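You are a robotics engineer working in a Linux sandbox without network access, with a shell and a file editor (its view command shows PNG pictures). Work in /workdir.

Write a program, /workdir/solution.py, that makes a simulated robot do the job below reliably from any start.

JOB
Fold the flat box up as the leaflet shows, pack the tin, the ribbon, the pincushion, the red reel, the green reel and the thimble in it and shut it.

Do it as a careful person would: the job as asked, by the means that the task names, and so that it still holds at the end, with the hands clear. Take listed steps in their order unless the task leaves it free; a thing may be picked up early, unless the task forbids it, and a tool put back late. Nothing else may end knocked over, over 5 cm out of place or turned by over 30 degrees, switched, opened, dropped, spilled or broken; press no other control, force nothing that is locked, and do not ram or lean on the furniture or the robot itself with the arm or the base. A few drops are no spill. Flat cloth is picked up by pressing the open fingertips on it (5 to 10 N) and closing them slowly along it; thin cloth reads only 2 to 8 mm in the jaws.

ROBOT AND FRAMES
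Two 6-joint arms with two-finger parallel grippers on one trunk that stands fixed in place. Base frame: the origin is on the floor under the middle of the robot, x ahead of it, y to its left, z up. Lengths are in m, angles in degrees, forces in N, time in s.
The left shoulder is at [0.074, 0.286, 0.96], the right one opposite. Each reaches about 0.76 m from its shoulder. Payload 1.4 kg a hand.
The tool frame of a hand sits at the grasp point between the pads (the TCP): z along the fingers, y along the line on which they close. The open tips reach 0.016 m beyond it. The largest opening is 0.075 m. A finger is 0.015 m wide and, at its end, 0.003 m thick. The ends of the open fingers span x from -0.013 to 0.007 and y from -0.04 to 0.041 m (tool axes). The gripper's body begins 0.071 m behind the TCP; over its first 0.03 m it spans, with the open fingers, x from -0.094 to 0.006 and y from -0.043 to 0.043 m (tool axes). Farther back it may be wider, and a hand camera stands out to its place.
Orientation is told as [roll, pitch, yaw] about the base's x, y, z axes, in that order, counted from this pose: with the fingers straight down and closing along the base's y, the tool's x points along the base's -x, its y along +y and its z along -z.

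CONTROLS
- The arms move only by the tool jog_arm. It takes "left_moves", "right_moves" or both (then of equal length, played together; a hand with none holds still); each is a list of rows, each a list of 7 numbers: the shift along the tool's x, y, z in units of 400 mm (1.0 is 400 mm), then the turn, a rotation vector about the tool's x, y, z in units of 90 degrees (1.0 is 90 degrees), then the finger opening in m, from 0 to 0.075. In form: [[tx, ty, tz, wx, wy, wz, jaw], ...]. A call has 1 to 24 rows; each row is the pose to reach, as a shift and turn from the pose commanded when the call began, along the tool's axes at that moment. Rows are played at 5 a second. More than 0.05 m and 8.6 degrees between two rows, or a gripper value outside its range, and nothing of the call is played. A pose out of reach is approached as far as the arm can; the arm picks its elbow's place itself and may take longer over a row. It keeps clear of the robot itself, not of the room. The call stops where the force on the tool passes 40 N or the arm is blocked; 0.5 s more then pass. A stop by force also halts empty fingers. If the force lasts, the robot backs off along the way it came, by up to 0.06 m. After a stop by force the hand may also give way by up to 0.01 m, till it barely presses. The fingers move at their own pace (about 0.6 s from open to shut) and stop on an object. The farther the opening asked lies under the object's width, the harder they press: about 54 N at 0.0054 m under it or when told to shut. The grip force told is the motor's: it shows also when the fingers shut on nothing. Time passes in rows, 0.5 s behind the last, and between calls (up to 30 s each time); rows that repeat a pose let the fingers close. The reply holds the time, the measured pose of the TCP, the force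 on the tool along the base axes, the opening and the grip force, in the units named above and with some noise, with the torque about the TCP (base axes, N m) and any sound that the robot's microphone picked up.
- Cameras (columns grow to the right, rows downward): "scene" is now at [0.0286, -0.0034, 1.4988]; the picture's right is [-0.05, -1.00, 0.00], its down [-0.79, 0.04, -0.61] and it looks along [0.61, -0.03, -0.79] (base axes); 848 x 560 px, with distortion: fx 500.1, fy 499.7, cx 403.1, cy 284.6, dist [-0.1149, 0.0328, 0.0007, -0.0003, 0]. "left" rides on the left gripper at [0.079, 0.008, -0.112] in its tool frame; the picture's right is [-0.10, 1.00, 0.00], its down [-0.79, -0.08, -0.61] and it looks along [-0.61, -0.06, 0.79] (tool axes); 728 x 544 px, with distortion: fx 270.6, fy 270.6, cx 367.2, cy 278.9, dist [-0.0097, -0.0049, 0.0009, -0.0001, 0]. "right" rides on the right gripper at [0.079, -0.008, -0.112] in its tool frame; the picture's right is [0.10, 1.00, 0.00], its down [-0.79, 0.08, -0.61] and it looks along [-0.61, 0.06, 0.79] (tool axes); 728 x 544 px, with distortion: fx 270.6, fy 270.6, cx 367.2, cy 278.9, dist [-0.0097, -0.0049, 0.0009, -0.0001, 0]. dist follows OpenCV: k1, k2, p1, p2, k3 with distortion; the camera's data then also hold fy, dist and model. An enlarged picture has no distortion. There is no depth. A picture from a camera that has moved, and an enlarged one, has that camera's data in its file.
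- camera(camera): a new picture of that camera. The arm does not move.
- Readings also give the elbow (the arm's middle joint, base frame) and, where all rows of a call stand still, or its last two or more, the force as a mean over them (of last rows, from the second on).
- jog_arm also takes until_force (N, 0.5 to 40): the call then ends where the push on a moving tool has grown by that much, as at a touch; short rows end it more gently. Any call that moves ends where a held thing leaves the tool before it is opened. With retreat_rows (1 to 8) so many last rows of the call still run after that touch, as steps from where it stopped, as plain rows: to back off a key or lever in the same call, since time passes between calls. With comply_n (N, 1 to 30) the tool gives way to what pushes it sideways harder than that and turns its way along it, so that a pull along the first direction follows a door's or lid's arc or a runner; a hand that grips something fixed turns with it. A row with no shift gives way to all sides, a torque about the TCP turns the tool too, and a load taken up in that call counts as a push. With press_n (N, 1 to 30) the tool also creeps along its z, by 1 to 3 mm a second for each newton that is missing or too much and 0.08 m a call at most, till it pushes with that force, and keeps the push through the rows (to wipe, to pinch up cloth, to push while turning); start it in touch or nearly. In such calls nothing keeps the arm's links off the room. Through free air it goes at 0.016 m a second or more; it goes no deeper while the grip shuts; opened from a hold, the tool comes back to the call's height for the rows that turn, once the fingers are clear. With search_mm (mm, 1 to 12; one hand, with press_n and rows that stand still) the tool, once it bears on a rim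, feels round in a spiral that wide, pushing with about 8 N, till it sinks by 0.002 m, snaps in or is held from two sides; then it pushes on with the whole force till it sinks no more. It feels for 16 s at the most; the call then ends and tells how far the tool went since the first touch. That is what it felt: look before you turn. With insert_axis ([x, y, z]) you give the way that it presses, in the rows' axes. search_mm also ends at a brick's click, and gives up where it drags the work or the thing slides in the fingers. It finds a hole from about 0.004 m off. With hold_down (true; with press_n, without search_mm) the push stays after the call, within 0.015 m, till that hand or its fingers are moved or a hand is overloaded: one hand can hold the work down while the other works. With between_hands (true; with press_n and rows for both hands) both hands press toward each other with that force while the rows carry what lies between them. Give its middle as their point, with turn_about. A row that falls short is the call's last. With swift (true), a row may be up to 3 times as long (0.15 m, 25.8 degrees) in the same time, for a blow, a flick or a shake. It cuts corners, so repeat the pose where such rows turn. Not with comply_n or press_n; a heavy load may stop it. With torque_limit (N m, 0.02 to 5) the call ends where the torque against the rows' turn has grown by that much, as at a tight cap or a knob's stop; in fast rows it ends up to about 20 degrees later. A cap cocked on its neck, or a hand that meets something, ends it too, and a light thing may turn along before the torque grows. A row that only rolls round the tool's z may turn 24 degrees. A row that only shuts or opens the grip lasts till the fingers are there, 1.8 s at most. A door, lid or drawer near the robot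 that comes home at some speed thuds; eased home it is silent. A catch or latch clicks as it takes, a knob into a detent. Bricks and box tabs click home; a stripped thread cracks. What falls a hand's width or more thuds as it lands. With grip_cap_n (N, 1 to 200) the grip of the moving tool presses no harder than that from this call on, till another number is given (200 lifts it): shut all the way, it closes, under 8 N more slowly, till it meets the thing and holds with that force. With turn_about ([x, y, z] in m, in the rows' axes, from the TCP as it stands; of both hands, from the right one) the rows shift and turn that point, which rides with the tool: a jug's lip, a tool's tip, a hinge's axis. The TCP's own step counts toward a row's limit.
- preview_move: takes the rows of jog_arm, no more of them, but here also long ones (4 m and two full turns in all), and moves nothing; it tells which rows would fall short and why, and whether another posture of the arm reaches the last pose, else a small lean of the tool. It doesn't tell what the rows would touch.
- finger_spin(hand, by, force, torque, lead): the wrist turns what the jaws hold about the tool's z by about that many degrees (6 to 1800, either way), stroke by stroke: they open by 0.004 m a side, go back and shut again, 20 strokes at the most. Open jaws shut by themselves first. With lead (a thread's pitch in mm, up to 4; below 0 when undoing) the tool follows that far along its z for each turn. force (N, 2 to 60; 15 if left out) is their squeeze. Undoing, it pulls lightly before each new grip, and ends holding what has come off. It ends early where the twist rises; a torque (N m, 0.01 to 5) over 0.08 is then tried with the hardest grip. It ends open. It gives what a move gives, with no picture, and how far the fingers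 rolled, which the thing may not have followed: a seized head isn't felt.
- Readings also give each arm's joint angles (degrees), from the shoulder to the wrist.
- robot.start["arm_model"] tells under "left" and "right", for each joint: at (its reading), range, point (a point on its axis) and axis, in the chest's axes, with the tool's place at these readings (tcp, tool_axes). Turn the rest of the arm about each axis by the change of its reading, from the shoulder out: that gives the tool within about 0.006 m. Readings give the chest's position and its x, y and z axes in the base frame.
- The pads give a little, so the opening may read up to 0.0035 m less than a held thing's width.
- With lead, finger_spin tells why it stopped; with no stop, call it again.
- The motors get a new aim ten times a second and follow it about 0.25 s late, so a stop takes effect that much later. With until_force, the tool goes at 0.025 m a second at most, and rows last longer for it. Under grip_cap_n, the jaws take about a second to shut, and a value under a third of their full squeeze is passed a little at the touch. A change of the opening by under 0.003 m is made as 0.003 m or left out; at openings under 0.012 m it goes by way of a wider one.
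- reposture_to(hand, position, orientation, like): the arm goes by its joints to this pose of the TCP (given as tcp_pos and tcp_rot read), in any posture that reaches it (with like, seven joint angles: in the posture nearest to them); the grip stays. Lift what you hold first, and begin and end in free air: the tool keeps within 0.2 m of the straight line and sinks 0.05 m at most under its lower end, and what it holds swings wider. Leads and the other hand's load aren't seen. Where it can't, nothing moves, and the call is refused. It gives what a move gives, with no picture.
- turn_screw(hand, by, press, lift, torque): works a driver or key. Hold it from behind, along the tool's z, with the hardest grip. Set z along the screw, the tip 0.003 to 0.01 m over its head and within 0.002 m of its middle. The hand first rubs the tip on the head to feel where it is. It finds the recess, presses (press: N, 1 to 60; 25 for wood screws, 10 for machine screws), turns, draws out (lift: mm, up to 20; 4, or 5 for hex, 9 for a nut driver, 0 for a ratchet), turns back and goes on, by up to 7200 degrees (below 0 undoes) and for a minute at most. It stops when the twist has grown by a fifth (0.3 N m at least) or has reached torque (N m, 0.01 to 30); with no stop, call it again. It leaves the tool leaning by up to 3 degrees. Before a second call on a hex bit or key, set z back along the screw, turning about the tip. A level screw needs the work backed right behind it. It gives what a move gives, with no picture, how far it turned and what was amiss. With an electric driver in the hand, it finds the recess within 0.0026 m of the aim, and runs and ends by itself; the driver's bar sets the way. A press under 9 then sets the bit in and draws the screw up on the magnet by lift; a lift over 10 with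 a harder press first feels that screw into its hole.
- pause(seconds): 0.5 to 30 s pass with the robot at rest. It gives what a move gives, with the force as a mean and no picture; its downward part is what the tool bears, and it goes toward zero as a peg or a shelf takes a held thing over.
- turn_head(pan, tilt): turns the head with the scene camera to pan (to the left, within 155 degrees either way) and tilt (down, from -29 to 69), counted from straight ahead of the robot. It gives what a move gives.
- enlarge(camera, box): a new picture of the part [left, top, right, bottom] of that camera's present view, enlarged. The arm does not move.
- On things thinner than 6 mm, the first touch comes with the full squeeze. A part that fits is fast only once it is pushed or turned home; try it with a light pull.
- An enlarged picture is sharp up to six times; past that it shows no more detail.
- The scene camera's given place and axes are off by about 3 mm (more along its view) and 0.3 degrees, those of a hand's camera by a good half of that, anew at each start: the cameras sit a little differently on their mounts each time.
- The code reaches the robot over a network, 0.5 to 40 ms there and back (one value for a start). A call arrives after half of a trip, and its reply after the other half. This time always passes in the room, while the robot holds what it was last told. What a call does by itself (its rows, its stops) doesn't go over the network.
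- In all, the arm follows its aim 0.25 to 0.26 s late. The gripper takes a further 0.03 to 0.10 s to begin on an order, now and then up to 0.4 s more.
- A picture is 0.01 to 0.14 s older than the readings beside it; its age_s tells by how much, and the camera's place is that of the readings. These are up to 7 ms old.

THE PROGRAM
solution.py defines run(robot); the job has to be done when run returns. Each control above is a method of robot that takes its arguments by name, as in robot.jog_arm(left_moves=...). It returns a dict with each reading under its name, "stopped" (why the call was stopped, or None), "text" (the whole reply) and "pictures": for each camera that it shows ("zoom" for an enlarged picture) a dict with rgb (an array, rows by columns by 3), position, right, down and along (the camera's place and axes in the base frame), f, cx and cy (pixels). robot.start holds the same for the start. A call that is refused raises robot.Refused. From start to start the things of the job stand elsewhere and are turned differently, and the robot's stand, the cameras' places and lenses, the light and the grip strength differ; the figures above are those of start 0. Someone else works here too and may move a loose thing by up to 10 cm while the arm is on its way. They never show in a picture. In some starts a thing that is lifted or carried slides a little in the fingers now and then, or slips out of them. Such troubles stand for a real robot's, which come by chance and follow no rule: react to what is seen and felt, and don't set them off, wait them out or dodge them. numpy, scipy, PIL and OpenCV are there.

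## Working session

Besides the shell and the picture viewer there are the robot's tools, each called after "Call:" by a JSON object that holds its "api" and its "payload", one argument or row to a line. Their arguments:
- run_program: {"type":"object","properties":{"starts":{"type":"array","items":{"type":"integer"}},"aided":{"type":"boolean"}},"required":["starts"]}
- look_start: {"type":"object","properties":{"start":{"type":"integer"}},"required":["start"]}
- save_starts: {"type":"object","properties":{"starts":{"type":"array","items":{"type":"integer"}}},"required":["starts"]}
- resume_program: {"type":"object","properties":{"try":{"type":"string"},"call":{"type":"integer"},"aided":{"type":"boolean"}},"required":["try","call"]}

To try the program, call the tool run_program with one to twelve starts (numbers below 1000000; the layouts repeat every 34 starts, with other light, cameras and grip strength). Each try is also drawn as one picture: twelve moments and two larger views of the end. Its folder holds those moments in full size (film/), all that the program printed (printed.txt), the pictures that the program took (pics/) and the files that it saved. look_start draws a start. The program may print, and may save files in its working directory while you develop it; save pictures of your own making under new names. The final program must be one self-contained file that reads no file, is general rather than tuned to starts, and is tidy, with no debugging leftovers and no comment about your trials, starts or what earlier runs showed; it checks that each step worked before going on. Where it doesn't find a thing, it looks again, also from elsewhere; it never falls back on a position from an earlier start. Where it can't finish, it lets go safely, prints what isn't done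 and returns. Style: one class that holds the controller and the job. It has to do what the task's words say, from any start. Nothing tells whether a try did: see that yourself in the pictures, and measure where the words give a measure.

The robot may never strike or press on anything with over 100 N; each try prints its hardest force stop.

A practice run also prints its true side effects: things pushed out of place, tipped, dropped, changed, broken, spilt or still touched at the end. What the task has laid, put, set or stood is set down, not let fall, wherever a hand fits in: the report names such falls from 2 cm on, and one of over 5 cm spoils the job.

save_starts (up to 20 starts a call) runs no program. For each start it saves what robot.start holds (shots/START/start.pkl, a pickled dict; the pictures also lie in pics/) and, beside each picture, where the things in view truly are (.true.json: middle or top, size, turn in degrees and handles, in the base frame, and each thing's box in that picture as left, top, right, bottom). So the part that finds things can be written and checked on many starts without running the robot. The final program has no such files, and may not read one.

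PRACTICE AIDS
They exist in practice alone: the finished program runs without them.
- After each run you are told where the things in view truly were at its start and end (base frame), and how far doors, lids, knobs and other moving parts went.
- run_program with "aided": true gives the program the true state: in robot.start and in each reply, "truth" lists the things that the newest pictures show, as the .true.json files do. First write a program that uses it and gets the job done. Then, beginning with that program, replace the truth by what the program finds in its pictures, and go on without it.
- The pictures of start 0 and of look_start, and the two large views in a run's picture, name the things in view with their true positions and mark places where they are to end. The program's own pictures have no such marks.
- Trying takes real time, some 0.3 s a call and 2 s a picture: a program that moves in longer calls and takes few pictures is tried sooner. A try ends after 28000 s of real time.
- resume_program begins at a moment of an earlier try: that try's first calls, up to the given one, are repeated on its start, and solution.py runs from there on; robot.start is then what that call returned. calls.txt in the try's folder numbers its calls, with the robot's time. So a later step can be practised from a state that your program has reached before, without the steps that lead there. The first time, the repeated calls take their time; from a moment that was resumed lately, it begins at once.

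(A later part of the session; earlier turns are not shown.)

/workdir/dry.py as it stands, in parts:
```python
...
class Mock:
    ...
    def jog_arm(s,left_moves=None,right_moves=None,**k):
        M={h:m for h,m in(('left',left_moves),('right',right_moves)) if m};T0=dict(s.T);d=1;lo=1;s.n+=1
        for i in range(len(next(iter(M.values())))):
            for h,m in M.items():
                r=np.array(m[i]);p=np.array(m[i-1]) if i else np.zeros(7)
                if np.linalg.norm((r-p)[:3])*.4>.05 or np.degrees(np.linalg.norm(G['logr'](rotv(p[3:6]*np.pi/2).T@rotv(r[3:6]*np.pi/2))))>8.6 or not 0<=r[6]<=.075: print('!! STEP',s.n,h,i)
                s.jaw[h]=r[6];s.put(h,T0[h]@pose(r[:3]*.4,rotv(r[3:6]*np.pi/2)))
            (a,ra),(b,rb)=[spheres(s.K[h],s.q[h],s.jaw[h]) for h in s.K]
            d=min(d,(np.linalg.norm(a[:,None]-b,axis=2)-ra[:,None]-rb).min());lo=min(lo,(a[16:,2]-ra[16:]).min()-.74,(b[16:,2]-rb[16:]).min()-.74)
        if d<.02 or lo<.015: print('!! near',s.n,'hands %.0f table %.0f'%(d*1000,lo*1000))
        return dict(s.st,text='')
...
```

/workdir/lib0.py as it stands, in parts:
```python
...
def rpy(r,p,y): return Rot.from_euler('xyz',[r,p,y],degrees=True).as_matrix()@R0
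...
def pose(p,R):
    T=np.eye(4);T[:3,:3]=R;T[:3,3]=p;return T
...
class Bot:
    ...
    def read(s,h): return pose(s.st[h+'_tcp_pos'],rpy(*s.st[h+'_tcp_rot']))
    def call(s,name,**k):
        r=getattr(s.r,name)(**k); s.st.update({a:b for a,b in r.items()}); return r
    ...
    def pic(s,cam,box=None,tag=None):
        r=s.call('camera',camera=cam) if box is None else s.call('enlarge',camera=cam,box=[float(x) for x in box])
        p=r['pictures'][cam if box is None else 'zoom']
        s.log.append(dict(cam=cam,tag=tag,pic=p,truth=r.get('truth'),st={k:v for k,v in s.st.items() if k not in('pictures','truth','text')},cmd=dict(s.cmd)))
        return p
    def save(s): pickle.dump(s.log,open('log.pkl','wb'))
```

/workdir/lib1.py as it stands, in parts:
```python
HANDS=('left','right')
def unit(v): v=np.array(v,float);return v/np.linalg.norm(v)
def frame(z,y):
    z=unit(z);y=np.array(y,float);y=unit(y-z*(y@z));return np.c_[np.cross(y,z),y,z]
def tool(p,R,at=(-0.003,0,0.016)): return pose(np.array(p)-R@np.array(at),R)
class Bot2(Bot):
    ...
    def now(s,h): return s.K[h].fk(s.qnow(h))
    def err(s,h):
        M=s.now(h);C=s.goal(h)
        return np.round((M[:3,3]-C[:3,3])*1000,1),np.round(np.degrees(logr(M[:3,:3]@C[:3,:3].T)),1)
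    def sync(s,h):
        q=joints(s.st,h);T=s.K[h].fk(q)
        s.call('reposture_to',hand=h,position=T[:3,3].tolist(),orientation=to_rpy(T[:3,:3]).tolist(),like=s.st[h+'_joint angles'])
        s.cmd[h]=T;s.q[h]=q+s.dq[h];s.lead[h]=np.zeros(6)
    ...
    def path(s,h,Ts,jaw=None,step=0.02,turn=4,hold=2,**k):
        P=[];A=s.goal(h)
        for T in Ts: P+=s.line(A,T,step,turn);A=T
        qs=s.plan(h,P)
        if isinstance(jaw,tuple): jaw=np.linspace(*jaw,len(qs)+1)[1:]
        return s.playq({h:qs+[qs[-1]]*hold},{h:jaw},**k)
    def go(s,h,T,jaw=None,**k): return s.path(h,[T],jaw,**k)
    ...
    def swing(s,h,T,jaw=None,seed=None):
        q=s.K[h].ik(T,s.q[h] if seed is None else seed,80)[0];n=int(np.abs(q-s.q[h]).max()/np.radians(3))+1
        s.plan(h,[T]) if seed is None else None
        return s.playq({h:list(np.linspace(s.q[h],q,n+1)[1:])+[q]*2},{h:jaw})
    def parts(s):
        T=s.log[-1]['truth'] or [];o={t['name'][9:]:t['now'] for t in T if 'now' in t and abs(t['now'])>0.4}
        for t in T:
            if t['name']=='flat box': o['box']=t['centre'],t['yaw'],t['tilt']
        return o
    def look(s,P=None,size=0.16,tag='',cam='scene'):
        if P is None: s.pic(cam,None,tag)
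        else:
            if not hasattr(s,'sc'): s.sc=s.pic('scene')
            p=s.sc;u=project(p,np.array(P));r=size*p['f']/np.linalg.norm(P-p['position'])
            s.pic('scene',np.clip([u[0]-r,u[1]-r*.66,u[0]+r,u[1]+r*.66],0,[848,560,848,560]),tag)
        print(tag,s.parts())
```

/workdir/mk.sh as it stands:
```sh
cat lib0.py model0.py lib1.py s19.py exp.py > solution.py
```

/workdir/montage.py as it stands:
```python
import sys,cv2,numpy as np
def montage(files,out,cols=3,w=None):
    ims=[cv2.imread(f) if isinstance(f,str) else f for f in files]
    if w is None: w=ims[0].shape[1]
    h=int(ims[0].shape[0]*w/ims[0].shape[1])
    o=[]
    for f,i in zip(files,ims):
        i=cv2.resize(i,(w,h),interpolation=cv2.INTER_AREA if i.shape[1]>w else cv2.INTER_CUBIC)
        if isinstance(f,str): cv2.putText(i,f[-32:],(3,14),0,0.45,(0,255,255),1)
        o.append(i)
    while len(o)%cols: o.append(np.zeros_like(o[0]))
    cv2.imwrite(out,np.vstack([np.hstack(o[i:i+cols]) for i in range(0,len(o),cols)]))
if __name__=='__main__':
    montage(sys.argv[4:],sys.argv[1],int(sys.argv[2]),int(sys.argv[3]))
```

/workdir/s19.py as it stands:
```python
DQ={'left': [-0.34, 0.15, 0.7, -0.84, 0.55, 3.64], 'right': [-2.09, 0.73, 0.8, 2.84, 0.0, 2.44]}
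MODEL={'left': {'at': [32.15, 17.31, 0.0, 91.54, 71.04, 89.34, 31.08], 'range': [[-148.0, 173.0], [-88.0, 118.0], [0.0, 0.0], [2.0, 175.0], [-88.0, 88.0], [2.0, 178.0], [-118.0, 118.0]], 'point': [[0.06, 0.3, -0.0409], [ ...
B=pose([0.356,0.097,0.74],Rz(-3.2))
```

View /workdir/tmp/m1.png

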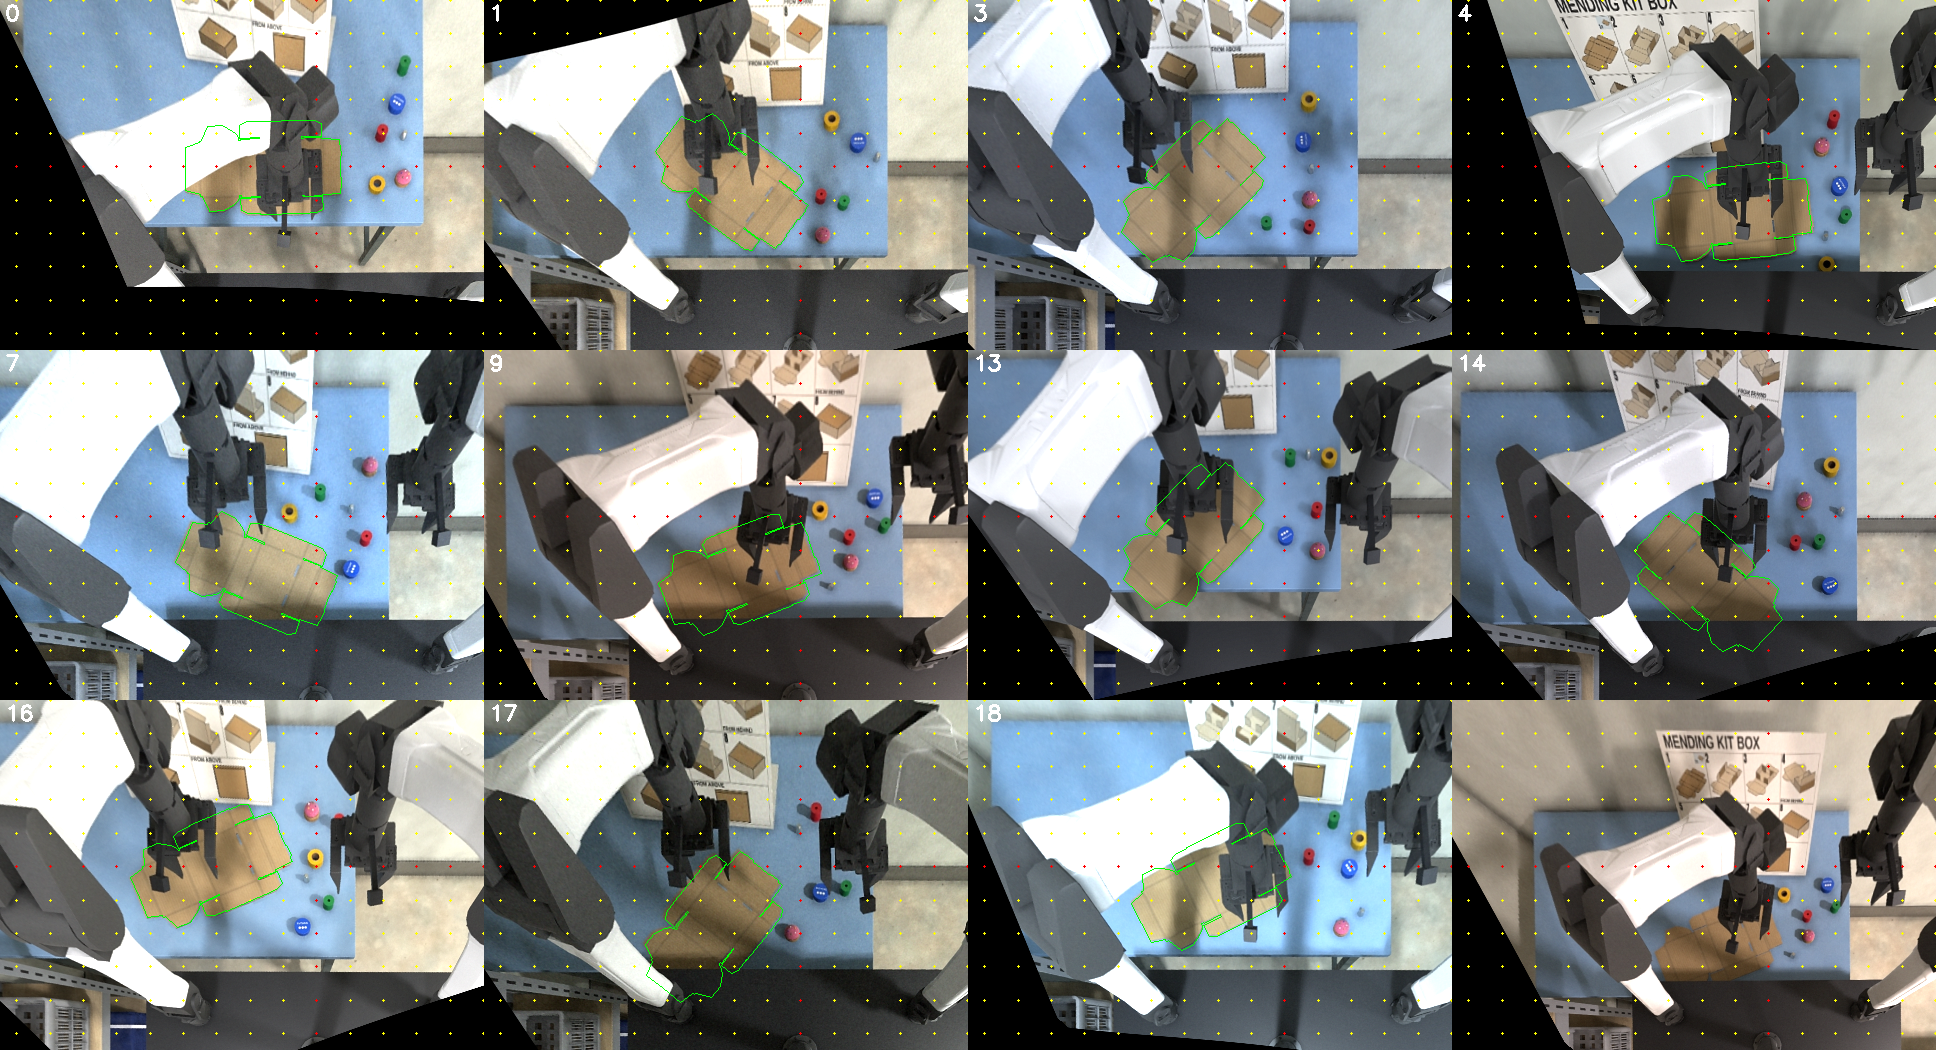

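```bash
cd /workdir
sed -i "s/        if d<.02 or lo<.015:/            for c,r in((a,ra),(b,rb)):\n                g=np.hypot(np.maximum(c[:,0]-.16,0),np.maximum(np.abs(c[:,2]-.885)-.01,0))-r\n                if g.min()<.015 and i%5==0: print('!! plate',s.n,round(g.min()*1000))\n&/" dry.py
cat > exp.py <<'E'
def P(x,y,z): return B[:3,:3]@(np.array([x,y,z])/1000)+B[:3,3]
def D(x,y,z): return B[:3,:3]@unit([x,y,z])
def run(robot):
  b=Bot2(robot,MODEL,DQ)
  try:
    for h in HANDS: b.sync(h)
    b.call('turn_head',pan=15,tilt=62)
    b.go('left',pose([0.3,0.42,0.95],rpy(0,0,0)),jaw=0.075)
    RH=frame(D(0.1,0.5,-1.0),D(-1,0,0));H=(-45,-60)
    b.swing('right',tool(P(*H,100),RH),jaw=0.05)
    b.go('right',tool(P(*H,16),RH))
    b.go('right',tool(P(*H,-12),RH));print(b.err('right'),b.st['right_contact_force'])
    RF=frame(D(-.1,0,-1),D(1,0,0))
    at=(-0.003,0.0375,0.016);y=55
    b.swing('left',tool(P(150,y+30,80),RF,at));b.path('left',[tool(P(150,y,20),RF,at)]);print(b.err('left'),np.degrees(b.q['left']))
    b.go('left',tool(P(150,y,-4),RF,at));print('down',b.err('left'),b.st['left_contact_force']);b.look(cam='left')
    for x,z in ((140,-3),(128,-3),(124,10),(116,25),(100,38),(80,40),(60,30)):
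        b.go('left',tool(P(x,y,z),RF,at),step=0.004);print(x,z,b.err('left'),b.st['left_contact_force'],end='');b.look(cam='left')
    b.path('left',[tool(P(120,y,40),RF,at),tool(P(120,y+50,100),RF,at)]);b.look(cam='left')
    b.call('pause',seconds=10);b.look(cam='left')
  finally: b.save()
E
sh mk.sh; python3 dry.py
```

```text
!! near 13 hands 6 table 43
!! near 14 hands -16 table 43
!! near 15 hands 0 table 43
dry ok
```

```bash
cd /workdir; sed -i 's/RH=frame(D(0.1,0.5,-1.0),D(-1,0,0));H=(-45,-60)/RH=frame(D(0.2,0.6,-1.0),D(-1,0.3,0));H=(-55,-55)/; s/y=55/y=58/; s/(60,30)):/(66,33)):/' exp.py; sh mk.sh; python3 dry.py
```

```text
!! near 14 hands 12 table 29
!! near 15 hands -1 table 29
!! near 16 hands 17 table 29
dry ok
```

Call:
{"api": "run_program", "payload": {
  "starts": [19],
  "aided": true
}}

```text
start 19: the program ran to its end; ended at 50 s after 30 calls; force stops 0; side effects: kit box is still touched; kit box front is still touched; picture: runs/010_start19/film.png
truly, at the start (base frame, m): flat box middle [0.356, 0.097, 0.741], turned -3.0 degrees; tin middle [0.455, -0.147, 0.75], turned -59.0 degrees; flat box inside top [0.356, 0.099, 0.743], turned -3.0 degrees; ribbon middle [0.536, -0.123, 0.75], turned -149.0 degrees; pincushion middle [0.611, -0.041, 0.754], turned -13.0 degrees; red reel middle [0.578, -0.215, 0.755], turned -128.0 degrees; green reel middle [0.695, -0.074, 0.755], turned -25.0 degrees; thimble middle [0.322, -0.168, 0.751], turned -140.0 degrees; flat box left side middle [0.243, 0.103, 0.741], turned to -0.0 degrees (shut 90.0, open 0.0); flat box back wall middle [0.361, 0.19, 0.741], turned to -0.0 degrees (shut 90.0, open 0.0); flat box left back ear middle [0.249, 0.196, 0.741], turned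 to 0.0 degrees (shut 90.0, open 0.0); flat box front wall middle [0.351, 0.004, 0.741], turned to -0.0 degrees (shut 90.0, open 0.0); flat box left front ear middle [0.238, 0.011, 0.741], turned to -0.0 degrees (shut 90.0, open 0.0); flat box wall top middle [0.349, -0.026, 0.741], turned to -0.0 degrees (shut 90.0, open 0.0); flat box right side middle [0.469, 0.091, 0.741], turned to -0.0 degrees (shut 90.0, open 0.0); flat box inner wall middle [0.347, -0.055, 0.741], turned to -0.0 degrees (shut 90.0, open 0.0)
truly, at the end (base frame, m): flat box middle [0.361, 0.11, 0.741], turned -2.0 degrees; tin middle [0.455, -0.147, 0.75], turned -59.0 degrees; flat box inside top [0.361, 0.112, 0.743], turned -2.0 degrees; ribbon middle [0.536, -0.123, 0.75], turned -149.0 degrees; pincushion middle [0.611, -0.041, 0.754], turned -13.0 degrees; red reel middle [0.578, -0.215, 0.755], turned -128.0 degrees; green reel middle [0.695, -0.074, 0.755], turned -25.0 degrees; thimble middle [0.322, -0.168, 0.751], turned -140.0 degrees; flat box front wall middle [0.357, 0.017, 0.741], turned to 0.0 degrees (shut 90.0, open 0.0); flat box left front ear middle [0.244, 0.022, 0.742], turned to 0.0 degrees (shut 90.0, open 0.0); flat box wall top middle [0.356, -0.013, 0.741], turned to 0.0 degrees (shut 90.0, open 0.0); flat box left side middle [0.248, 0.115, 0.742], turned to 0.0 degrees (shut 90.0, open 0.0); flat box inner wall middle [0.355, -0.042, 0.742], turned to 0.0 degrees (shut 90.0, open 0.0); flat box right back ear middle [0.478, 0.198, 0.742], turned to 0.0 degrees (shut 90.0, open 0.0); flat box back wall middle [0.365, 0.204, 0.742], turned to -0.0 degrees (shut 90.0, open 0.0); flat box right lid wing middle [0.47, 0.29, 0.742], turned to 0.0 degrees (shut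 90.0, open 0.0)
truly, parts that move: flat box left side turns from 90 (shut) to 0 (open) degrees: -0 at the start, -0 to -0 on the way, 0 at the end; flat box back wall turns from 90 (shut) to 0 (open) degrees: -0 at the start, -0 to -0 on the way, -0 at the end; flat box left back ear turns from 90 (shut) to 0 (open) degrees: 0 at the start, 0 to 0 on the way, 0 at the end; flat box front wall turns from 90 (shut) to 0 (open) degrees: -0 at the start, -0 to -0 on the way, 0 at the end; flat box left front ear turns from 90 (shut) to 0 (open) degrees: -0 at the start, -0 to -0 on the way, 0 at the end; flat box wall top turns from 90 (shut) to 0 (open) degrees: -0 at the start, -0 to -0 on the way, 0 at the end; flat box right side turns from 90 (shut) to 0 (open) degrees: -0 at the start, -0 to 0.7 on the way, 0.7 at the end; flat box inner wall turns from 90 (shut) to 0 (open) degrees: -0 at the start, -0 to -0 on the way, 0 at the end
(array([ 2.9, 10.4, 19. ]), array([ 2.2, -1.1,  0.8])) [-2.0, -5.4, 17.5]
(array([-1. , -1.3,  1.5]), array([-0.2,  0.1,  0.1])) [ 24.3297  56.3108  67.7912  61.2289  87.9374 -68.9651]
down (array([-3.2, -0.4,  0.3]), array([-0. ,  0.6,  0.1])) [-0.3, -0.5, 5.8]
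 {'box': ([0.361, 0.109, 0.741], -3.0, 0)}
140 -3 (array([ 5.1, -0.8, -0.4]), array([-0.8, -1.2,  0.1])) [7.5, -1.9, -0.1] {'box': ([0.361, 0.109, 0.741], -3.0, 0)}
128 -3 (array([12.3, -1.6, -1.5]), array([-1.1, -2.4,  0.1])) [8.3, -1.9, -1.3] {'box': ([0.361, 0.109, 0.741], -3.0, 0)}
124 10 (array([-3.7,  0.5, -4.9]), array([ 0.2,  0.9, -0. ])) [5.3, -3.3, -1.3] {'right side': 0.7, 'box': ([0.361, 0.11, 0.742], -2.0, 0)}
116 25 (array([-2.8,  1. , -4.2]), array([ 0.2,  0.9, -0. ])) [5.5, -2.1, -2.1] {'right side': 0.7, 'box': ([0.361, 0.11, 0.742], -2.0, 0)}
100 38 (array([ 1.4,  1. , -4.1]), array([-0.2, -0.2,  0.3])) [6.9, -2.6, -0.3] {'right side': 0.7, 'box': ([0.361, 0.11, 0.742], -2.0, 0)}
80 40 (array([21. ,  0.6, -2.5]), array([-1.2, -4.3,  2. ])) [10.0, -0.9, -2.2] {'right side': 0.7, 'box': ([0.361, 0.11, 0.742], -2.0, 0)}
66 33 (array([35. ,  0.3,  6.3]), array([-2.1, -7.2,  3. ])) [12.1, 1.4, 1.5] {'right side': 0.7, 'box': ([0.361, 0.11, 0.742], -2.0, 0)}
 {'box': ([0.361, 0.11, 0.742], -2.0, 0)}
 {'box': ([0.361, 0.11, 0.741], -2.0, 0)}
```

```bash
cd /workdir; cat > v.py <<'E'
import sys,glob,cv2,numpy as np
from montage import montage
# v.py run cols width idx... (index into the pictures taken)
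d=sorted(glob.glob('runs/*'))[-1] if sys.argv[1]=='-' else glob.glob(f'runs/{int(sys.argv[1]):03d}_*')[0]
F=[f for f in sorted(glob.glob(d+'/pics/*.png')) if '/000_' not in f];print(d,len(F))
I=[int(a) for a in sys.argv[4:]] or range(len(F));O=[]
for i in I:
    im=cv2.imread(F[i]);im=np.clip(255*(im/255.)**.75*1.1,0,255).astype(np.uint8)
    if im.shape[:2]!=(565,848): im=cv2.resize(im[:int(im.shape[1]*565/848)],(848,565))
    cv2.putText(im,f'{i} '+F[i].split('/')[-1][:-4],(5,25),0,.9,(0,255,255),2);O.append(im)
montage(O,'tmp/m1.png',int(sys.argv[2]),int(sys.argv[3]))
E
python3 v.py - 3 560 0 1 2 3 5 6
```

```text
runs/010_start19 10
```

View /workdir/tmp/m1.png

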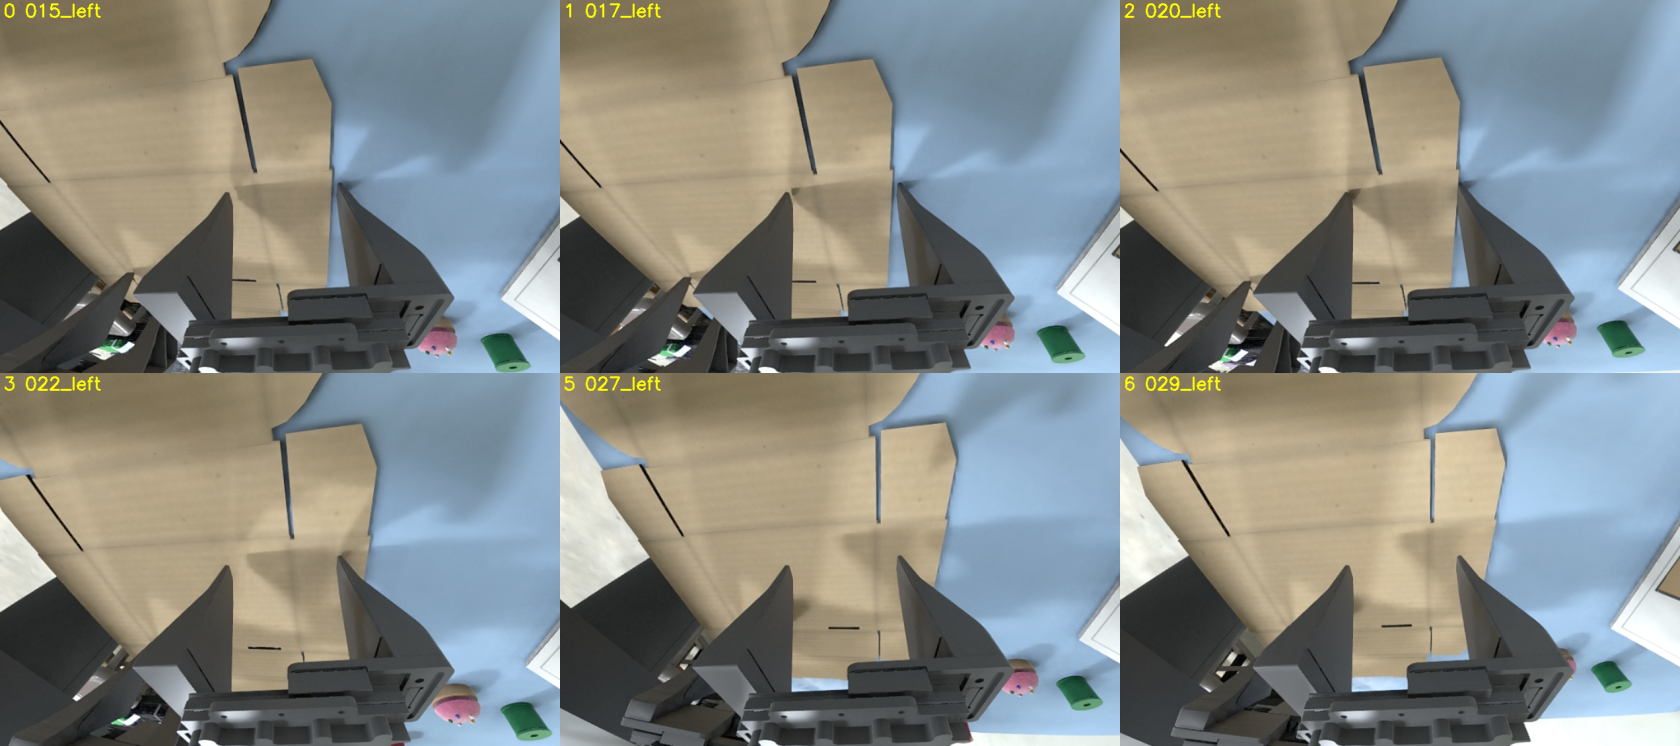

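```bash
cd /workdir; cat > exp.py <<'E'
def P(x,y,z): return B[:3,:3]@(np.array([x,y,z])/1000)+B[:3,3]
def D(x,y,z): return B[:3,:3]@unit([x,y,z])
def angle(b,n):
    return ([t['now'] for t in b.log[-1]['truth'] or [] if t['name']=='flat box '+n]+[None])[0]
def run(robot):
  b=Bot2(robot,MODEL,DQ)
  try:
    for h in HANDS: b.sync(h)
    b.call('turn_head',pan=15,tilt=62)
    b.go('left',pose([0.3,0.42,0.95],rpy(0,0,0)),jaw=0.075)
    RH=frame(D(0,0.45,-1.0),D(-1,0,0));H=(-50,-45)
    b.swing('right',tool(P(*H,100),RH),jaw=0.04)
    b.go('right',tool(P(*H,16),RH))
    b.go('right',tool(P(*H,-16),RH),step=.005);print(b.err('right'),b.st['right_contact_force'])
    at=(-0.003,0.0375,0.016);y=50;ok=False
    for th,dn,pre,st in ((14,-10,20,.004),(14,-8,28,.012),(25,-8,22,.004),(25,-8,28,.012)):
        th=np.radians(th);RF=frame(D(-np.sin(th),0,-np.cos(th)),D(1,0,0))
        b.swing('left',tool(P(152,y,40),RF,at))
        b.go('left',tool(P(152,y,dn),RF,at),step=.008);print('down',b.err('left'),b.st['left_contact_force'])
        b.go('left',tool(P(140-pre,y,dn),RF,at),step=.005);print('pre',b.err('left'),b.st['left_contact_force'],end='');b.look(cam='left')
        b.go('left',tool(P(140-pre,y,15),RF,at),step=st);print('up',b.err('left'),b.st['left_contact_force'],end='');b.look(cam='left')
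        if (angle(b,'right side') or 0)>6: ok=True;break
    if ok:
      for x,z in ((112,28),(100,38),(85,40)):
        b.go('left',tool(P(x,y,z),RF,at),step=0.004);print(x,z,b.err('left'),b.st['left_contact_force'],end='');b.look(cam='left')
      b.path('left',[tool(P(135,y,40),RF,at),tool(P(120,y+30,100),RF,at)]);b.look(cam='left')
      b.call('pause',seconds=10);b.look(cam='left')
  finally: b.save()
E
sh mk.sh; python3 dry.py
```

```text
Traceback (most recent call last):
  File "/workdir/dry.py", line 43, in <module>
    G['run'](Mock(G.get('START',19)));print('dry ok')
    ~~~~~~~~^^^^^^^^^^^^^^^^^^^^^^^^^
  File "<string>", line 185, in run
  File "<string>", line 151, in swing
  File "<string>", line 122, in plan
Exception: unreachable left [0.4835 0.143  0.8103] [ 22.9836  84.5708   8.9665 110.0221  81.3643 -75.9028] 0.037310645253465446
```

```bash
cd /workdir; sed -i 's/in ((14,-10,20,.004),(14,-8,28,.012),(25,-8,22,.004),(25,-8,28,.012))/in ((13,-10,18,.004),(13,-10,28,.004),(13,-10,24,.015),(13,-16,36,.008))/; s/P(152,y,40)/P(150,y,25)/; s/P(135,y,40),RF,at),tool(P(120,y+30,100)/P(135,y,40),RF,at),tool(P(110,y+30,70)/' exp.py; sh mk.sh; python3 dry.py
```

```text
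dry ok
```

Call:
{"api": "run_program", "payload": {
  "starts": [19],
  "aided": true
}}

```text
start 19: the program ran to its end; ended at 55 s after 29 calls; force stops 0; side effects: kit box is still touched; picture: runs/011_start19/film.png
truly, at the start (base frame, m): flat box middle [0.356, 0.097, 0.741], turned -3.0 degrees; tin middle [0.455, -0.147, 0.75], turned -59.0 degrees; flat box inside top [0.356, 0.099, 0.743], turned -3.0 degrees; ribbon middle [0.536, -0.123, 0.75], turned -149.0 degrees; pincushion middle [0.611, -0.041, 0.754], turned -13.0 degrees; red reel middle [0.578, -0.215, 0.755], turned -128.0 degrees; green reel middle [0.695, -0.074, 0.755], turned -25.0 degrees; thimble middle [0.322, -0.168, 0.751], turned -140.0 degrees; flat box left side middle [0.243, 0.103, 0.741], turned to -0.0 degrees (shut 90.0, open 0.0); flat box back wall middle [0.361, 0.19, 0.741], turned to -0.0 degrees (shut 90.0, open 0.0); flat box left back ear middle [0.249, 0.196, 0.741], turned to 0.0 degrees (shut 90.0, open 0.0); flat box front wall middle [0.351, 0.004, 0.741], turned to -0.0 degrees (shut 90.0, open 0.0); flat box left front ear middle [0.238, 0.011, 0.741], turned to -0.0 degrees (shut 90.0, open 0.0); flat box wall top middle [0.349, -0.026, 0.741], turned to -0.0 degrees (shut 90.0, open 0.0); flat box right side middle [0.469, 0.091, 0.741], turned to -0.0 degrees (shut 90.0, open 0.0); flat box inner wall middle [0.347, -0.055, 0.741], turned to -0.0 degrees (shut 90.0, open 0.0)
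truly, at the end (base frame, m): flat box middle [0.356, 0.099, 0.741], turned -2.0 degrees; flat box inside top [0.356, 0.101, 0.743], turned -2.0 degrees; ribbon middle [0.536, -0.123, 0.75], turned -149.0 degrees; pincushion middle [0.611, -0.041, 0.754], turned -13.0 degrees; red reel middle [0.578, -0.215, 0.755], turned -128.0 degrees; green reel middle [0.695, -0.074, 0.755], turned -25.0 degrees; thimble middle [0.322, -0.168, 0.751], turned -140.0 degrees; flat box front wall middle [0.352, 0.006, 0.742], turned to 0.7 degrees (shut 90.0, open 0.0); flat box left front ear middle [0.239, 0.012, 0.742], turned to 0.6 degrees (shut 90.0, open 0.0); flat box wall top middle [0.351, -0.024, 0.742], turned to -0.0 degrees (shut 90.0, open 0.0); flat box left side middle [0.243, 0.104, 0.742], turned to 0.0 degrees (shut 90.0, open 0.0); flat box right back ear middle [0.472, 0.187, 0.742], turned to 0.5 degrees (shut 90.0, open 0.0); flat box inner wall middle [0.35, -0.053, 0.742], turned to -0.0 degrees (shut 90.0, open 0.0); flat box back wall middle [0.36, 0.193, 0.741], turned to -0.0 degrees (shut 90.0, open 0.0); flat box right side middle [0.469, 0.095, 0.742], turned to 0.1 degrees (shut 90.0, open 0.0); flat box right lid wing middle [0.465, 0.279, 0.742], turned to -0.0 degrees (shut 90.0, open 0.0)
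truly, parts that move: flat box left side turns from 90 (shut) to 0 (open) degrees: -0 at the start, -0 to -0 on the way, 0 at the end; flat box back wall turns from 90 (shut) to 0 (open) degrees: -0 at the start, -0.3 to -0 on the way, -0 at the end; flat box left back ear turns from 90 (shut) to 0 (open) degrees: 0 at the start, 0 to 0 on the way, -0 at the end; flat box front wall turns from 90 (shut) to 0 (open) degrees: -0 at the start, -0 to 0.7 on the way, 0.7 at the end; flat box left front ear turns from 90 (shut) to 0 (open) degrees: -0 at the start, -0 to 0.6 on the way, 0.6 at the end; flat box wall top turns from 90 (shut) to 0 (open) degrees: -0 at the start, -0 to -0 on the way, -0 at the end; flat box right side turns from 90 (shut) to 0 (open) degrees: -0 at the start, -0 to 11.7 on the way, 0.1 at the end; flat box inner wall turns from 90 (shut) to 0 (open) degrees: -0 at the start, -0 to -0 on the way, -0 at the end
(array([-1.3, -2.3, 21. ]), array([-0.4,  0. , -0. ])) [-4.8, -5.3, 17.2]
down (array([-3.5, -0.9,  6.1]), array([-0.1,  0.5, -0.1])) [-1.7, -1.8, 5.5]
pre (array([18. , -4.2,  4.7]), array([-1.4, -3.8, -0.2])) [8.6, -2.1, 1.4] {'box': ([0.356, 0.097, 0.741], -3.0, 0)}
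up (array([ 0.9,  0.3, -2.6]), array([0. , 0.1, 0.3])) [1.6, -0.9, -1.5] {'right side': 0.8, 'box': ([0.356, 0.097, 0.741], -3.0, 0)}
down (array([-3.4,  1.5,  6. ]), array([ 0.4,  0.2, -0.1])) [-8.7, 2.2, 4.8]
pre (array([22.9, -3.1,  4.1]), array([-1.2, -5. , -0.3])) [9.9, -1.9, 1.9] {'right side': 0.7, 'box': ([0.356, 0.098, 0.741], -3.0, 0)}
up (array([21.5, -1.7, -9.4]), array([-0.7, -4.4, -0.2])) [3.9, 1.6, -4.3] {'right side': 11.7, 'box': ([0.356, 0.098, 0.742], -3.0, 0)}
112 28 (array([-2.5,  1.3, -5.5]), array([0.2, 1. , 0.1])) [-0.2, 0.9, -2.7] {'front wall': 0.7, 'right back ear': 0.5, 'left front ear': 0.6, 'box': ([0.355, 0.099, 0.742], -2.0, 0)}
100 38 (array([-0.8,  1.1, -4.6]), array([0.1, 0.6, 0.2])) [6.0, -2.4, -1.8] {'front wall': 0.7, 'left front ear': 0.6, 'right back ear': 0.5, 'box': ([0.355, 0.099, 0.742], -2.0, 0)}
85 40 (array([-1.7,  0.8, -4.5]), array([0.3, 0.6, 0.1])) [6.8, -2.0, -1.3] {'front wall': 0.7, 'left front ear': 0.6, 'right back ear': 0.5, 'box': ([0.355, 0.099, 0.742], -2.0, 0)}
 {'front wall': 0.7, 'left front ear': 0.6, 'right back ear': 0.5, 'box': ([0.356, 0.099, 0.741], -2.0, 0)}
 {'front wall': 0.7, 'left front ear': 0.6, 'right back ear': 0.5, 'box': ([0.356, 0.099, 0.741], -2.0, 0)}
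```

```bash
cd /workdir
python3 - <<'E'
s=open('exp.py').read()
a=s.index("    for th,dn,pre,st");b=s.index("  finally")
s=s[:a]+'''    for th,dn,pre,st in ((13,-10,28,.015),(13,-10,38,.010),(13,-10,48,.015)):
        th=np.radians(th);RF=frame(D(-np.sin(th),0,-np.cos(th)),D(1,0,0))
        b.swing('left',tool(P(150,y,25),RF,at))
        b.go('left',tool(P(150,y,dn),RF,at),step=.008)
        b.go('left',tool(P(140-pre,y,dn),RF,at),step=.005);print('pre',b.err('left'),b.st['left_contact_force'])
        b.path('left',[tool(P(135-pre,y,14),RF,at),tool(P(92,y,32),RF,at)],step=st);print('up',b.err('left'),b.st['left_contact_force'],end='');b.look(cam='left')
        if (angle(b,'right side') or 0)>6: ok=True;break
    if ok:
      for x,z in ((85,35),(100,35),(115,30),(135,30),(100,30),(68,30),(80,35),(90,35),(100,35),(125,30)):
        b.go('left',tool(P(x,y,z),RF,at),step=0.006);print(x,z,b.err('left'),b.st['left_contact_force'],end='');b.look(cam='left')
      b.call('pause',seconds=10);b.look(cam='left')
      b.call('pause',seconds=30);b.look(cam='left')
'''+s[b:]
open('exp.py','w').write(s)
s=open('lib1.py').read()
s=s.replace("abs(t['now'])>0.4","abs(t['now'])>1.5")
open('lib1.py','w').write(s)
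E
sh mk.sh; python3 dry.py
```

```text
!! near 12 hands 18 table 44
!! near 15 hands 19 table 44
!! near 16 hands 15 table 44
dry ok
```

Call:
{"api": "run_program", "payload": {
  "starts": [19],
  "aided": true
}}

```text
start 19: the program ran to its end; ended at 47 s after 22 calls; force stops 0; side effects: kit box is still touched; picture: runs/012_start19/film.png
truly, at the start (base frame, m): flat box middle [0.356, 0.097, 0.741], turned -3.0 degrees; tin middle [0.455, -0.147, 0.75], turned -59.0 degrees; flat box inside top [0.356, 0.099, 0.743], turned -3.0 degrees; ribbon middle [0.536, -0.123, 0.75], turned -149.0 degrees; pincushion middle [0.611, -0.041, 0.754], turned -13.0 degrees; red reel middle [0.578, -0.215, 0.755], turned -128.0 degrees; green reel middle [0.695, -0.074, 0.755], turned -25.0 degrees; thimble middle [0.322, -0.168, 0.751], turned -140.0 degrees; flat box left side middle [0.243, 0.103, 0.741], turned to -0.0 degrees (shut 90.0, open 0.0); flat box back wall middle [0.361, 0.19, 0.741], turned to -0.0 degrees (shut 90.0, open 0.0); flat box left back ear middle [0.249, 0.196, 0.741], turned to 0.0 degrees (shut 90.0, open 0.0); flat box front wall middle [0.351, 0.004, 0.741], turned to -0.0 degrees (shut 90.0, open 0.0); flat box left front ear middle [0.238, 0.011, 0.741], turned to -0.0 degrees (shut 90.0, open 0.0); flat box wall top middle [0.349, -0.026, 0.741], turned to -0.0 degrees (shut 90.0, open 0.0); flat box right side middle [0.469, 0.091, 0.741], turned to -0.0 degrees (shut 90.0, open 0.0); flat box inner wall middle [0.347, -0.055, 0.741], turned to -0.0 degrees (shut 90.0, open 0.0)
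truly, at the end (base frame, m): flat box middle [0.352, 0.102, 0.741], turned 1.0 degrees; flat box inside top [0.352, 0.104, 0.743], turned 1.0 degrees; ribbon middle [0.536, -0.123, 0.75], turned -149.0 degrees; pincushion middle [0.611, -0.041, 0.754], turned -13.0 degrees; red reel middle [0.578, -0.215, 0.755], turned -128.0 degrees; green reel middle [0.695, -0.074, 0.755], turned -25.0 degrees; thimble middle [0.322, -0.168, 0.751], turned -140.0 degrees; flat box front wall middle [0.353, 0.009, 0.742], turned to 0.0 degrees (shut 90.0, open 0.0); flat box left front ear middle [0.24, 0.009, 0.742], turned to 0.0 degrees (shut 90.0, open 0.0); flat box wall top middle [0.354, -0.021, 0.742], turned to -0.0 degrees (shut 90.0, open 0.0); flat box right side middle [0.466, 0.104, 0.742], turned to 0.0 degrees (shut 90.0, open 0.0); flat box right back ear middle [0.464, 0.196, 0.742], turned to 0.0 degrees (shut 90.0, open 0.0); flat box left side middle [0.239, 0.101, 0.742], turned to 0.0 degrees (shut 90.0, open 0.0); flat box back wall middle [0.351, 0.196, 0.742], turned to 0.0 degrees (shut 90.0, open 0.0); flat box inner wall middle [0.354, -0.05, 0.742], turned to -0.0 degrees (shut 90.0, open 0.0); flat box right lid wing middle [0.452, 0.288, 0.742], turned to 0.0 degrees (shut 90.0, open 0.0)
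truly, parts that move: flat box left side turns from 90 (shut) to 0 (open) degrees: -0 at the start, -0 to -0 on the way, 0 at the end; flat box back wall turns from 90 (shut) to 0 (open) degrees: -0 at the start, -0 to -0 on the way, 0 at the end; flat box left back ear turns from 90 (shut) to 0 (open) degrees: 0 at the start, 0 to 0 on the way, -0 at the end; flat box front wall turns from 90 (shut) to 0 (open) degrees: -0 at the start, -0 to -0 on the way, 0 at the end; flat box left front ear turns from 90 (shut) to 0 (open) degrees: -0 at the start, -0 to -0 on the way, 0 at the end; flat box wall top turns from 90 (shut) to 0 (open) degrees: -0 at the start, -0 to -0 on the way, -0 at the end; flat box right side turns from 90 (shut) to 0 (open) degrees: -0 at the start, -0 to 0.2 on the way, 0 at the end; flat box inner wall turns from 90 (shut) to 0 (open) degrees: -0 at the start, -0 to -0 on the way, -0 at the end
(array([-1.5, -2.3, 21. ]), array([-0.4,  0. , -0. ])) [-4.7, -5.2, 17.2]
pre (array([23. , -4.2,  4. ]), array([-1.3, -4.8, -0.2])) [8.6, -2.5, 0.7]
up (array([ 2.7, -0.8, -5.9]), array([-0.2, -0.3,  0.1])) [5.7, -2.4, -0.9] {'box': ([0.356, 0.098, 0.741], -2.0, 0)}
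pre (array([30.2, -3.7,  3.1]), array([-1.9, -6.7, -0.2])) [10.3, -1.6, -0.3]
up (array([-2.6, -0.1, -2.1]), array([ 0.3,  0.4, -0. ])) [4.7, -2.5, -1.0] {'box': ([0.354, 0.1, 0.741], -1.0, 0)}
pre (array([36.9, -4.6,  1.9]), array([-2.1, -7.9, -0.2])) [10.5, -1.2, -1.0]
up (array([ 0.9,  3.1, -3. ]), array([ 0.5,  0.3, -0.3])) [-0.5, -0.5, -1.9] {'box': ([0.352, 0.102, 0.741], 1.0, 0)}
```

```bash
cd /workdir; python3 - <<'E'
s=open('exp.py').read()
a=s.index("    for th,dn,pre,st");b=s.index("  finally")
s=s[:a]+'''    for th,dn,pre in ((13,-10,24),(13,-10,24)):
        th=np.radians(th);RF=frame(D(-np.sin(th),0,-np.cos(th)),D(1,0,0))
        b.swing('left',tool(P(150,y,25),RF,at))
        b.go('left',tool(P(150,y,dn),RF,at),step=.008)
        b.go('left',tool(P(140-pre,y,dn),RF,at),step=.005)
        for z in (-10,-4,-1,2,5,8,11,14,17):
            b.go('left',tool(P(140-pre,y,z),RF,at),step=.003,hold=0)
            b.pic('left',[400,200,520,280]);p=(np.linalg.inv(B)@b.now('left')@[*at,1])[:3]*1000
            print(z,p.round(1),b.st['left_contact_force'],angle(b,'right side'))
'''+s[b:]
open('exp.py','w').write(s)
E
sh mk.sh; python3 dry.py
```

```text
dry ok
```

Call:
{"api": "run_program", "payload": {
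  "starts": [19],
  "aided": true
}}

```text
start 19: the program ran to its end; ended at 46 s after 49 calls; force stops 0; side effects: kit box is still touched; picture: runs/013_start19/film.png
truly, at the start (base frame, m): flat box middle [0.356, 0.097, 0.741], turned -3.0 degrees; tin middle [0.455, -0.147, 0.75], turned -59.0 degrees; flat box inside top [0.356, 0.099, 0.743], turned -3.0 degrees; ribbon middle [0.536, -0.123, 0.75], turned -149.0 degrees; pincushion middle [0.611, -0.041, 0.754], turned -13.0 degrees; red reel middle [0.578, -0.215, 0.755], turned -128.0 degrees; green reel middle [0.695, -0.074, 0.755], turned -25.0 degrees; thimble middle [0.322, -0.168, 0.751], turned -140.0 degrees; flat box left side middle [0.243, 0.103, 0.741], turned to -0.0 degrees (shut 90.0, open 0.0); flat box back wall middle [0.361, 0.19, 0.741], turned to -0.0 degrees (shut 90.0, open 0.0); flat box left back ear middle [0.249, 0.196, 0.741], turned to 0.0 degrees (shut 90.0, open 0.0); flat box front wall middle [0.351, 0.004, 0.741], turned to -0.0 degrees (shut 90.0, open 0.0); flat box left front ear middle [0.238, 0.011, 0.741], turned to -0.0 degrees (shut 90.0, open 0.0); flat box wall top middle [0.349, -0.026, 0.741], turned to -0.0 degrees (shut 90.0, open 0.0); flat box right side middle [0.469, 0.091, 0.741], turned to -0.0 degrees (shut 90.0, open 0.0); flat box inner wall middle [0.347, -0.055, 0.741], turned to -0.0 degrees (shut 90.0, open 0.0)
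truly, at the end (base frame, m): flat box middle [0.356, 0.099, 0.741], turned -2.0 degrees; tin middle [0.455, -0.147, 0.75], turned -59.0 degrees; flat box inside top [0.356, 0.1, 0.743], turned -2.0 degrees; ribbon middle [0.536, -0.123, 0.75], turned -149.0 degrees; pincushion middle [0.611, -0.041, 0.754], turned -13.0 degrees; red reel middle [0.578, -0.215, 0.755], turned -128.0 degrees; green reel middle [0.695, -0.074, 0.755], turned -25.0 degrees; thimble middle [0.322, -0.168, 0.751], turned -140.0 degrees; flat box front wall middle [0.352, 0.006, 0.742], turned to 0.0 degrees (shut 90.0, open 0.0); flat box right back ear middle [0.473, 0.186, 0.742], turned to -0.0 degrees (shut 90.0, open 0.0); flat box right side middle [0.469, 0.094, 0.742], turned to 0.6 degrees (shut 90.0, open 0.0); flat box left front ear middle [0.239, 0.011, 0.742], turned to 0.0 degrees (shut 90.0, open 0.0); flat box wall top middle [0.35, -0.024, 0.742], turned to -0.0 degrees (shut 90.0, open 0.0); flat box left side middle [0.243, 0.104, 0.742], turned to 0.0 degrees (shut 90.0, open 0.0); flat box back wall middle [0.36, 0.192, 0.742], turned to 0.0 degrees (shut 90.0, open 0.0); flat box inner wall middle [0.349, -0.054, 0.742], turned to -0.0 degrees (shut 90.0, open 0.0)
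truly, parts that move: flat box left side turns from 90 (shut) to 0 (open) degrees: -0 at the start, -0 to -0 on the way, 0 at the end; flat box back wall turns from 90 (shut) to 0 (open) degrees: -0 at the start, -0 to -0 on the way, 0 at the end; flat box left back ear turns from 90 (shut) to 0 (open) degrees: 0 at the start, 0 to 0 on the way, 0 at the end; flat box front wall turns from 90 (shut) to 0 (open) degrees: -0 at the start, -0 to -0 on the way, 0 at the end; flat box left front ear turns from 90 (shut) to 0 (open) degrees: -0 at the start, -0 to -0 on the way, 0 at the end; flat box wall top turns from 90 (shut) to 0 (open) degrees: -0 at the start, -0 to -0 on the way, -0 at the end; flat box right side turns from 90 (shut) to 0 (open) degrees: -0 at the start, -0 to 5.6 on the way, 0.6 at the end; flat box inner wall turns from 90 (shut) to 0 (open) degrees: -0 at the start, -0 to -0 on the way, -0 at the end
(array([-1. , -2.5, 21. ]), array([-0.6,  0. ,  0.1])) [-4.8, -5.5, 17.1]
-10 [137.9  46.4  -3. ] [9.5, -1.7, 1.9] 0.0
-4 [137.1  46.4  -2.2] [3.4, 0.8, -3.1] 0.1
-1 [137.1  46.5  -1.9] [3.5, 1.2, -2.7] 0.2
2 [137.2  46.5  -1.5] [2.8, 1.1, -3.5] 0.5
5 [137.2  46.5   0.2] [3.4, 0.3, -3.0] 2.5
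8 [136.9  46.7   2.7] [2.1, 1.6, -3.9] 5.2
11 [124.   49.7   6.6] [0.6, -0.7, -2.3] 0.5
14 [116.4  51.    9.8] [2.8, -0.6, -1.7] 0.5
17 [114.9  51.   11.8] [1.7, 0.2, -2.9] 0.5
-10 [136.8  47.4  -3. ] [8.1, -1.0, 0.8] 0.5
-4 [136.6  47.5   0.7] [0.4, 1.9, -2.4] 4.3
-1 [136.7  47.3   1.8] [1.7, 1.2, -2.5] 4.9
2 [136.7  47.4   2.1] [2.8, -0.1, -3.9] 4.9
5 [136.6  47.5   2.4] [1.8, 1.9, -3.5] 5.0
8 [136.4  47.6   3.6] [2.1, 1.0, -4.1] 5.6
11 [116.2  50.4   5.8] [1.1, 0.2, -2.4] 0.6
14 [115.   50.7   8.7] [1.4, 0.7, -3.3] 0.6
17 [115.4  50.5  12.7] [2.1, 0.1, -1.8] 0.6
```

```bash
cd /workdir; python3 v.py - 3 480 0 2 3 4 5 6 9 12 14
```

```text
runs/013_start19 18
```

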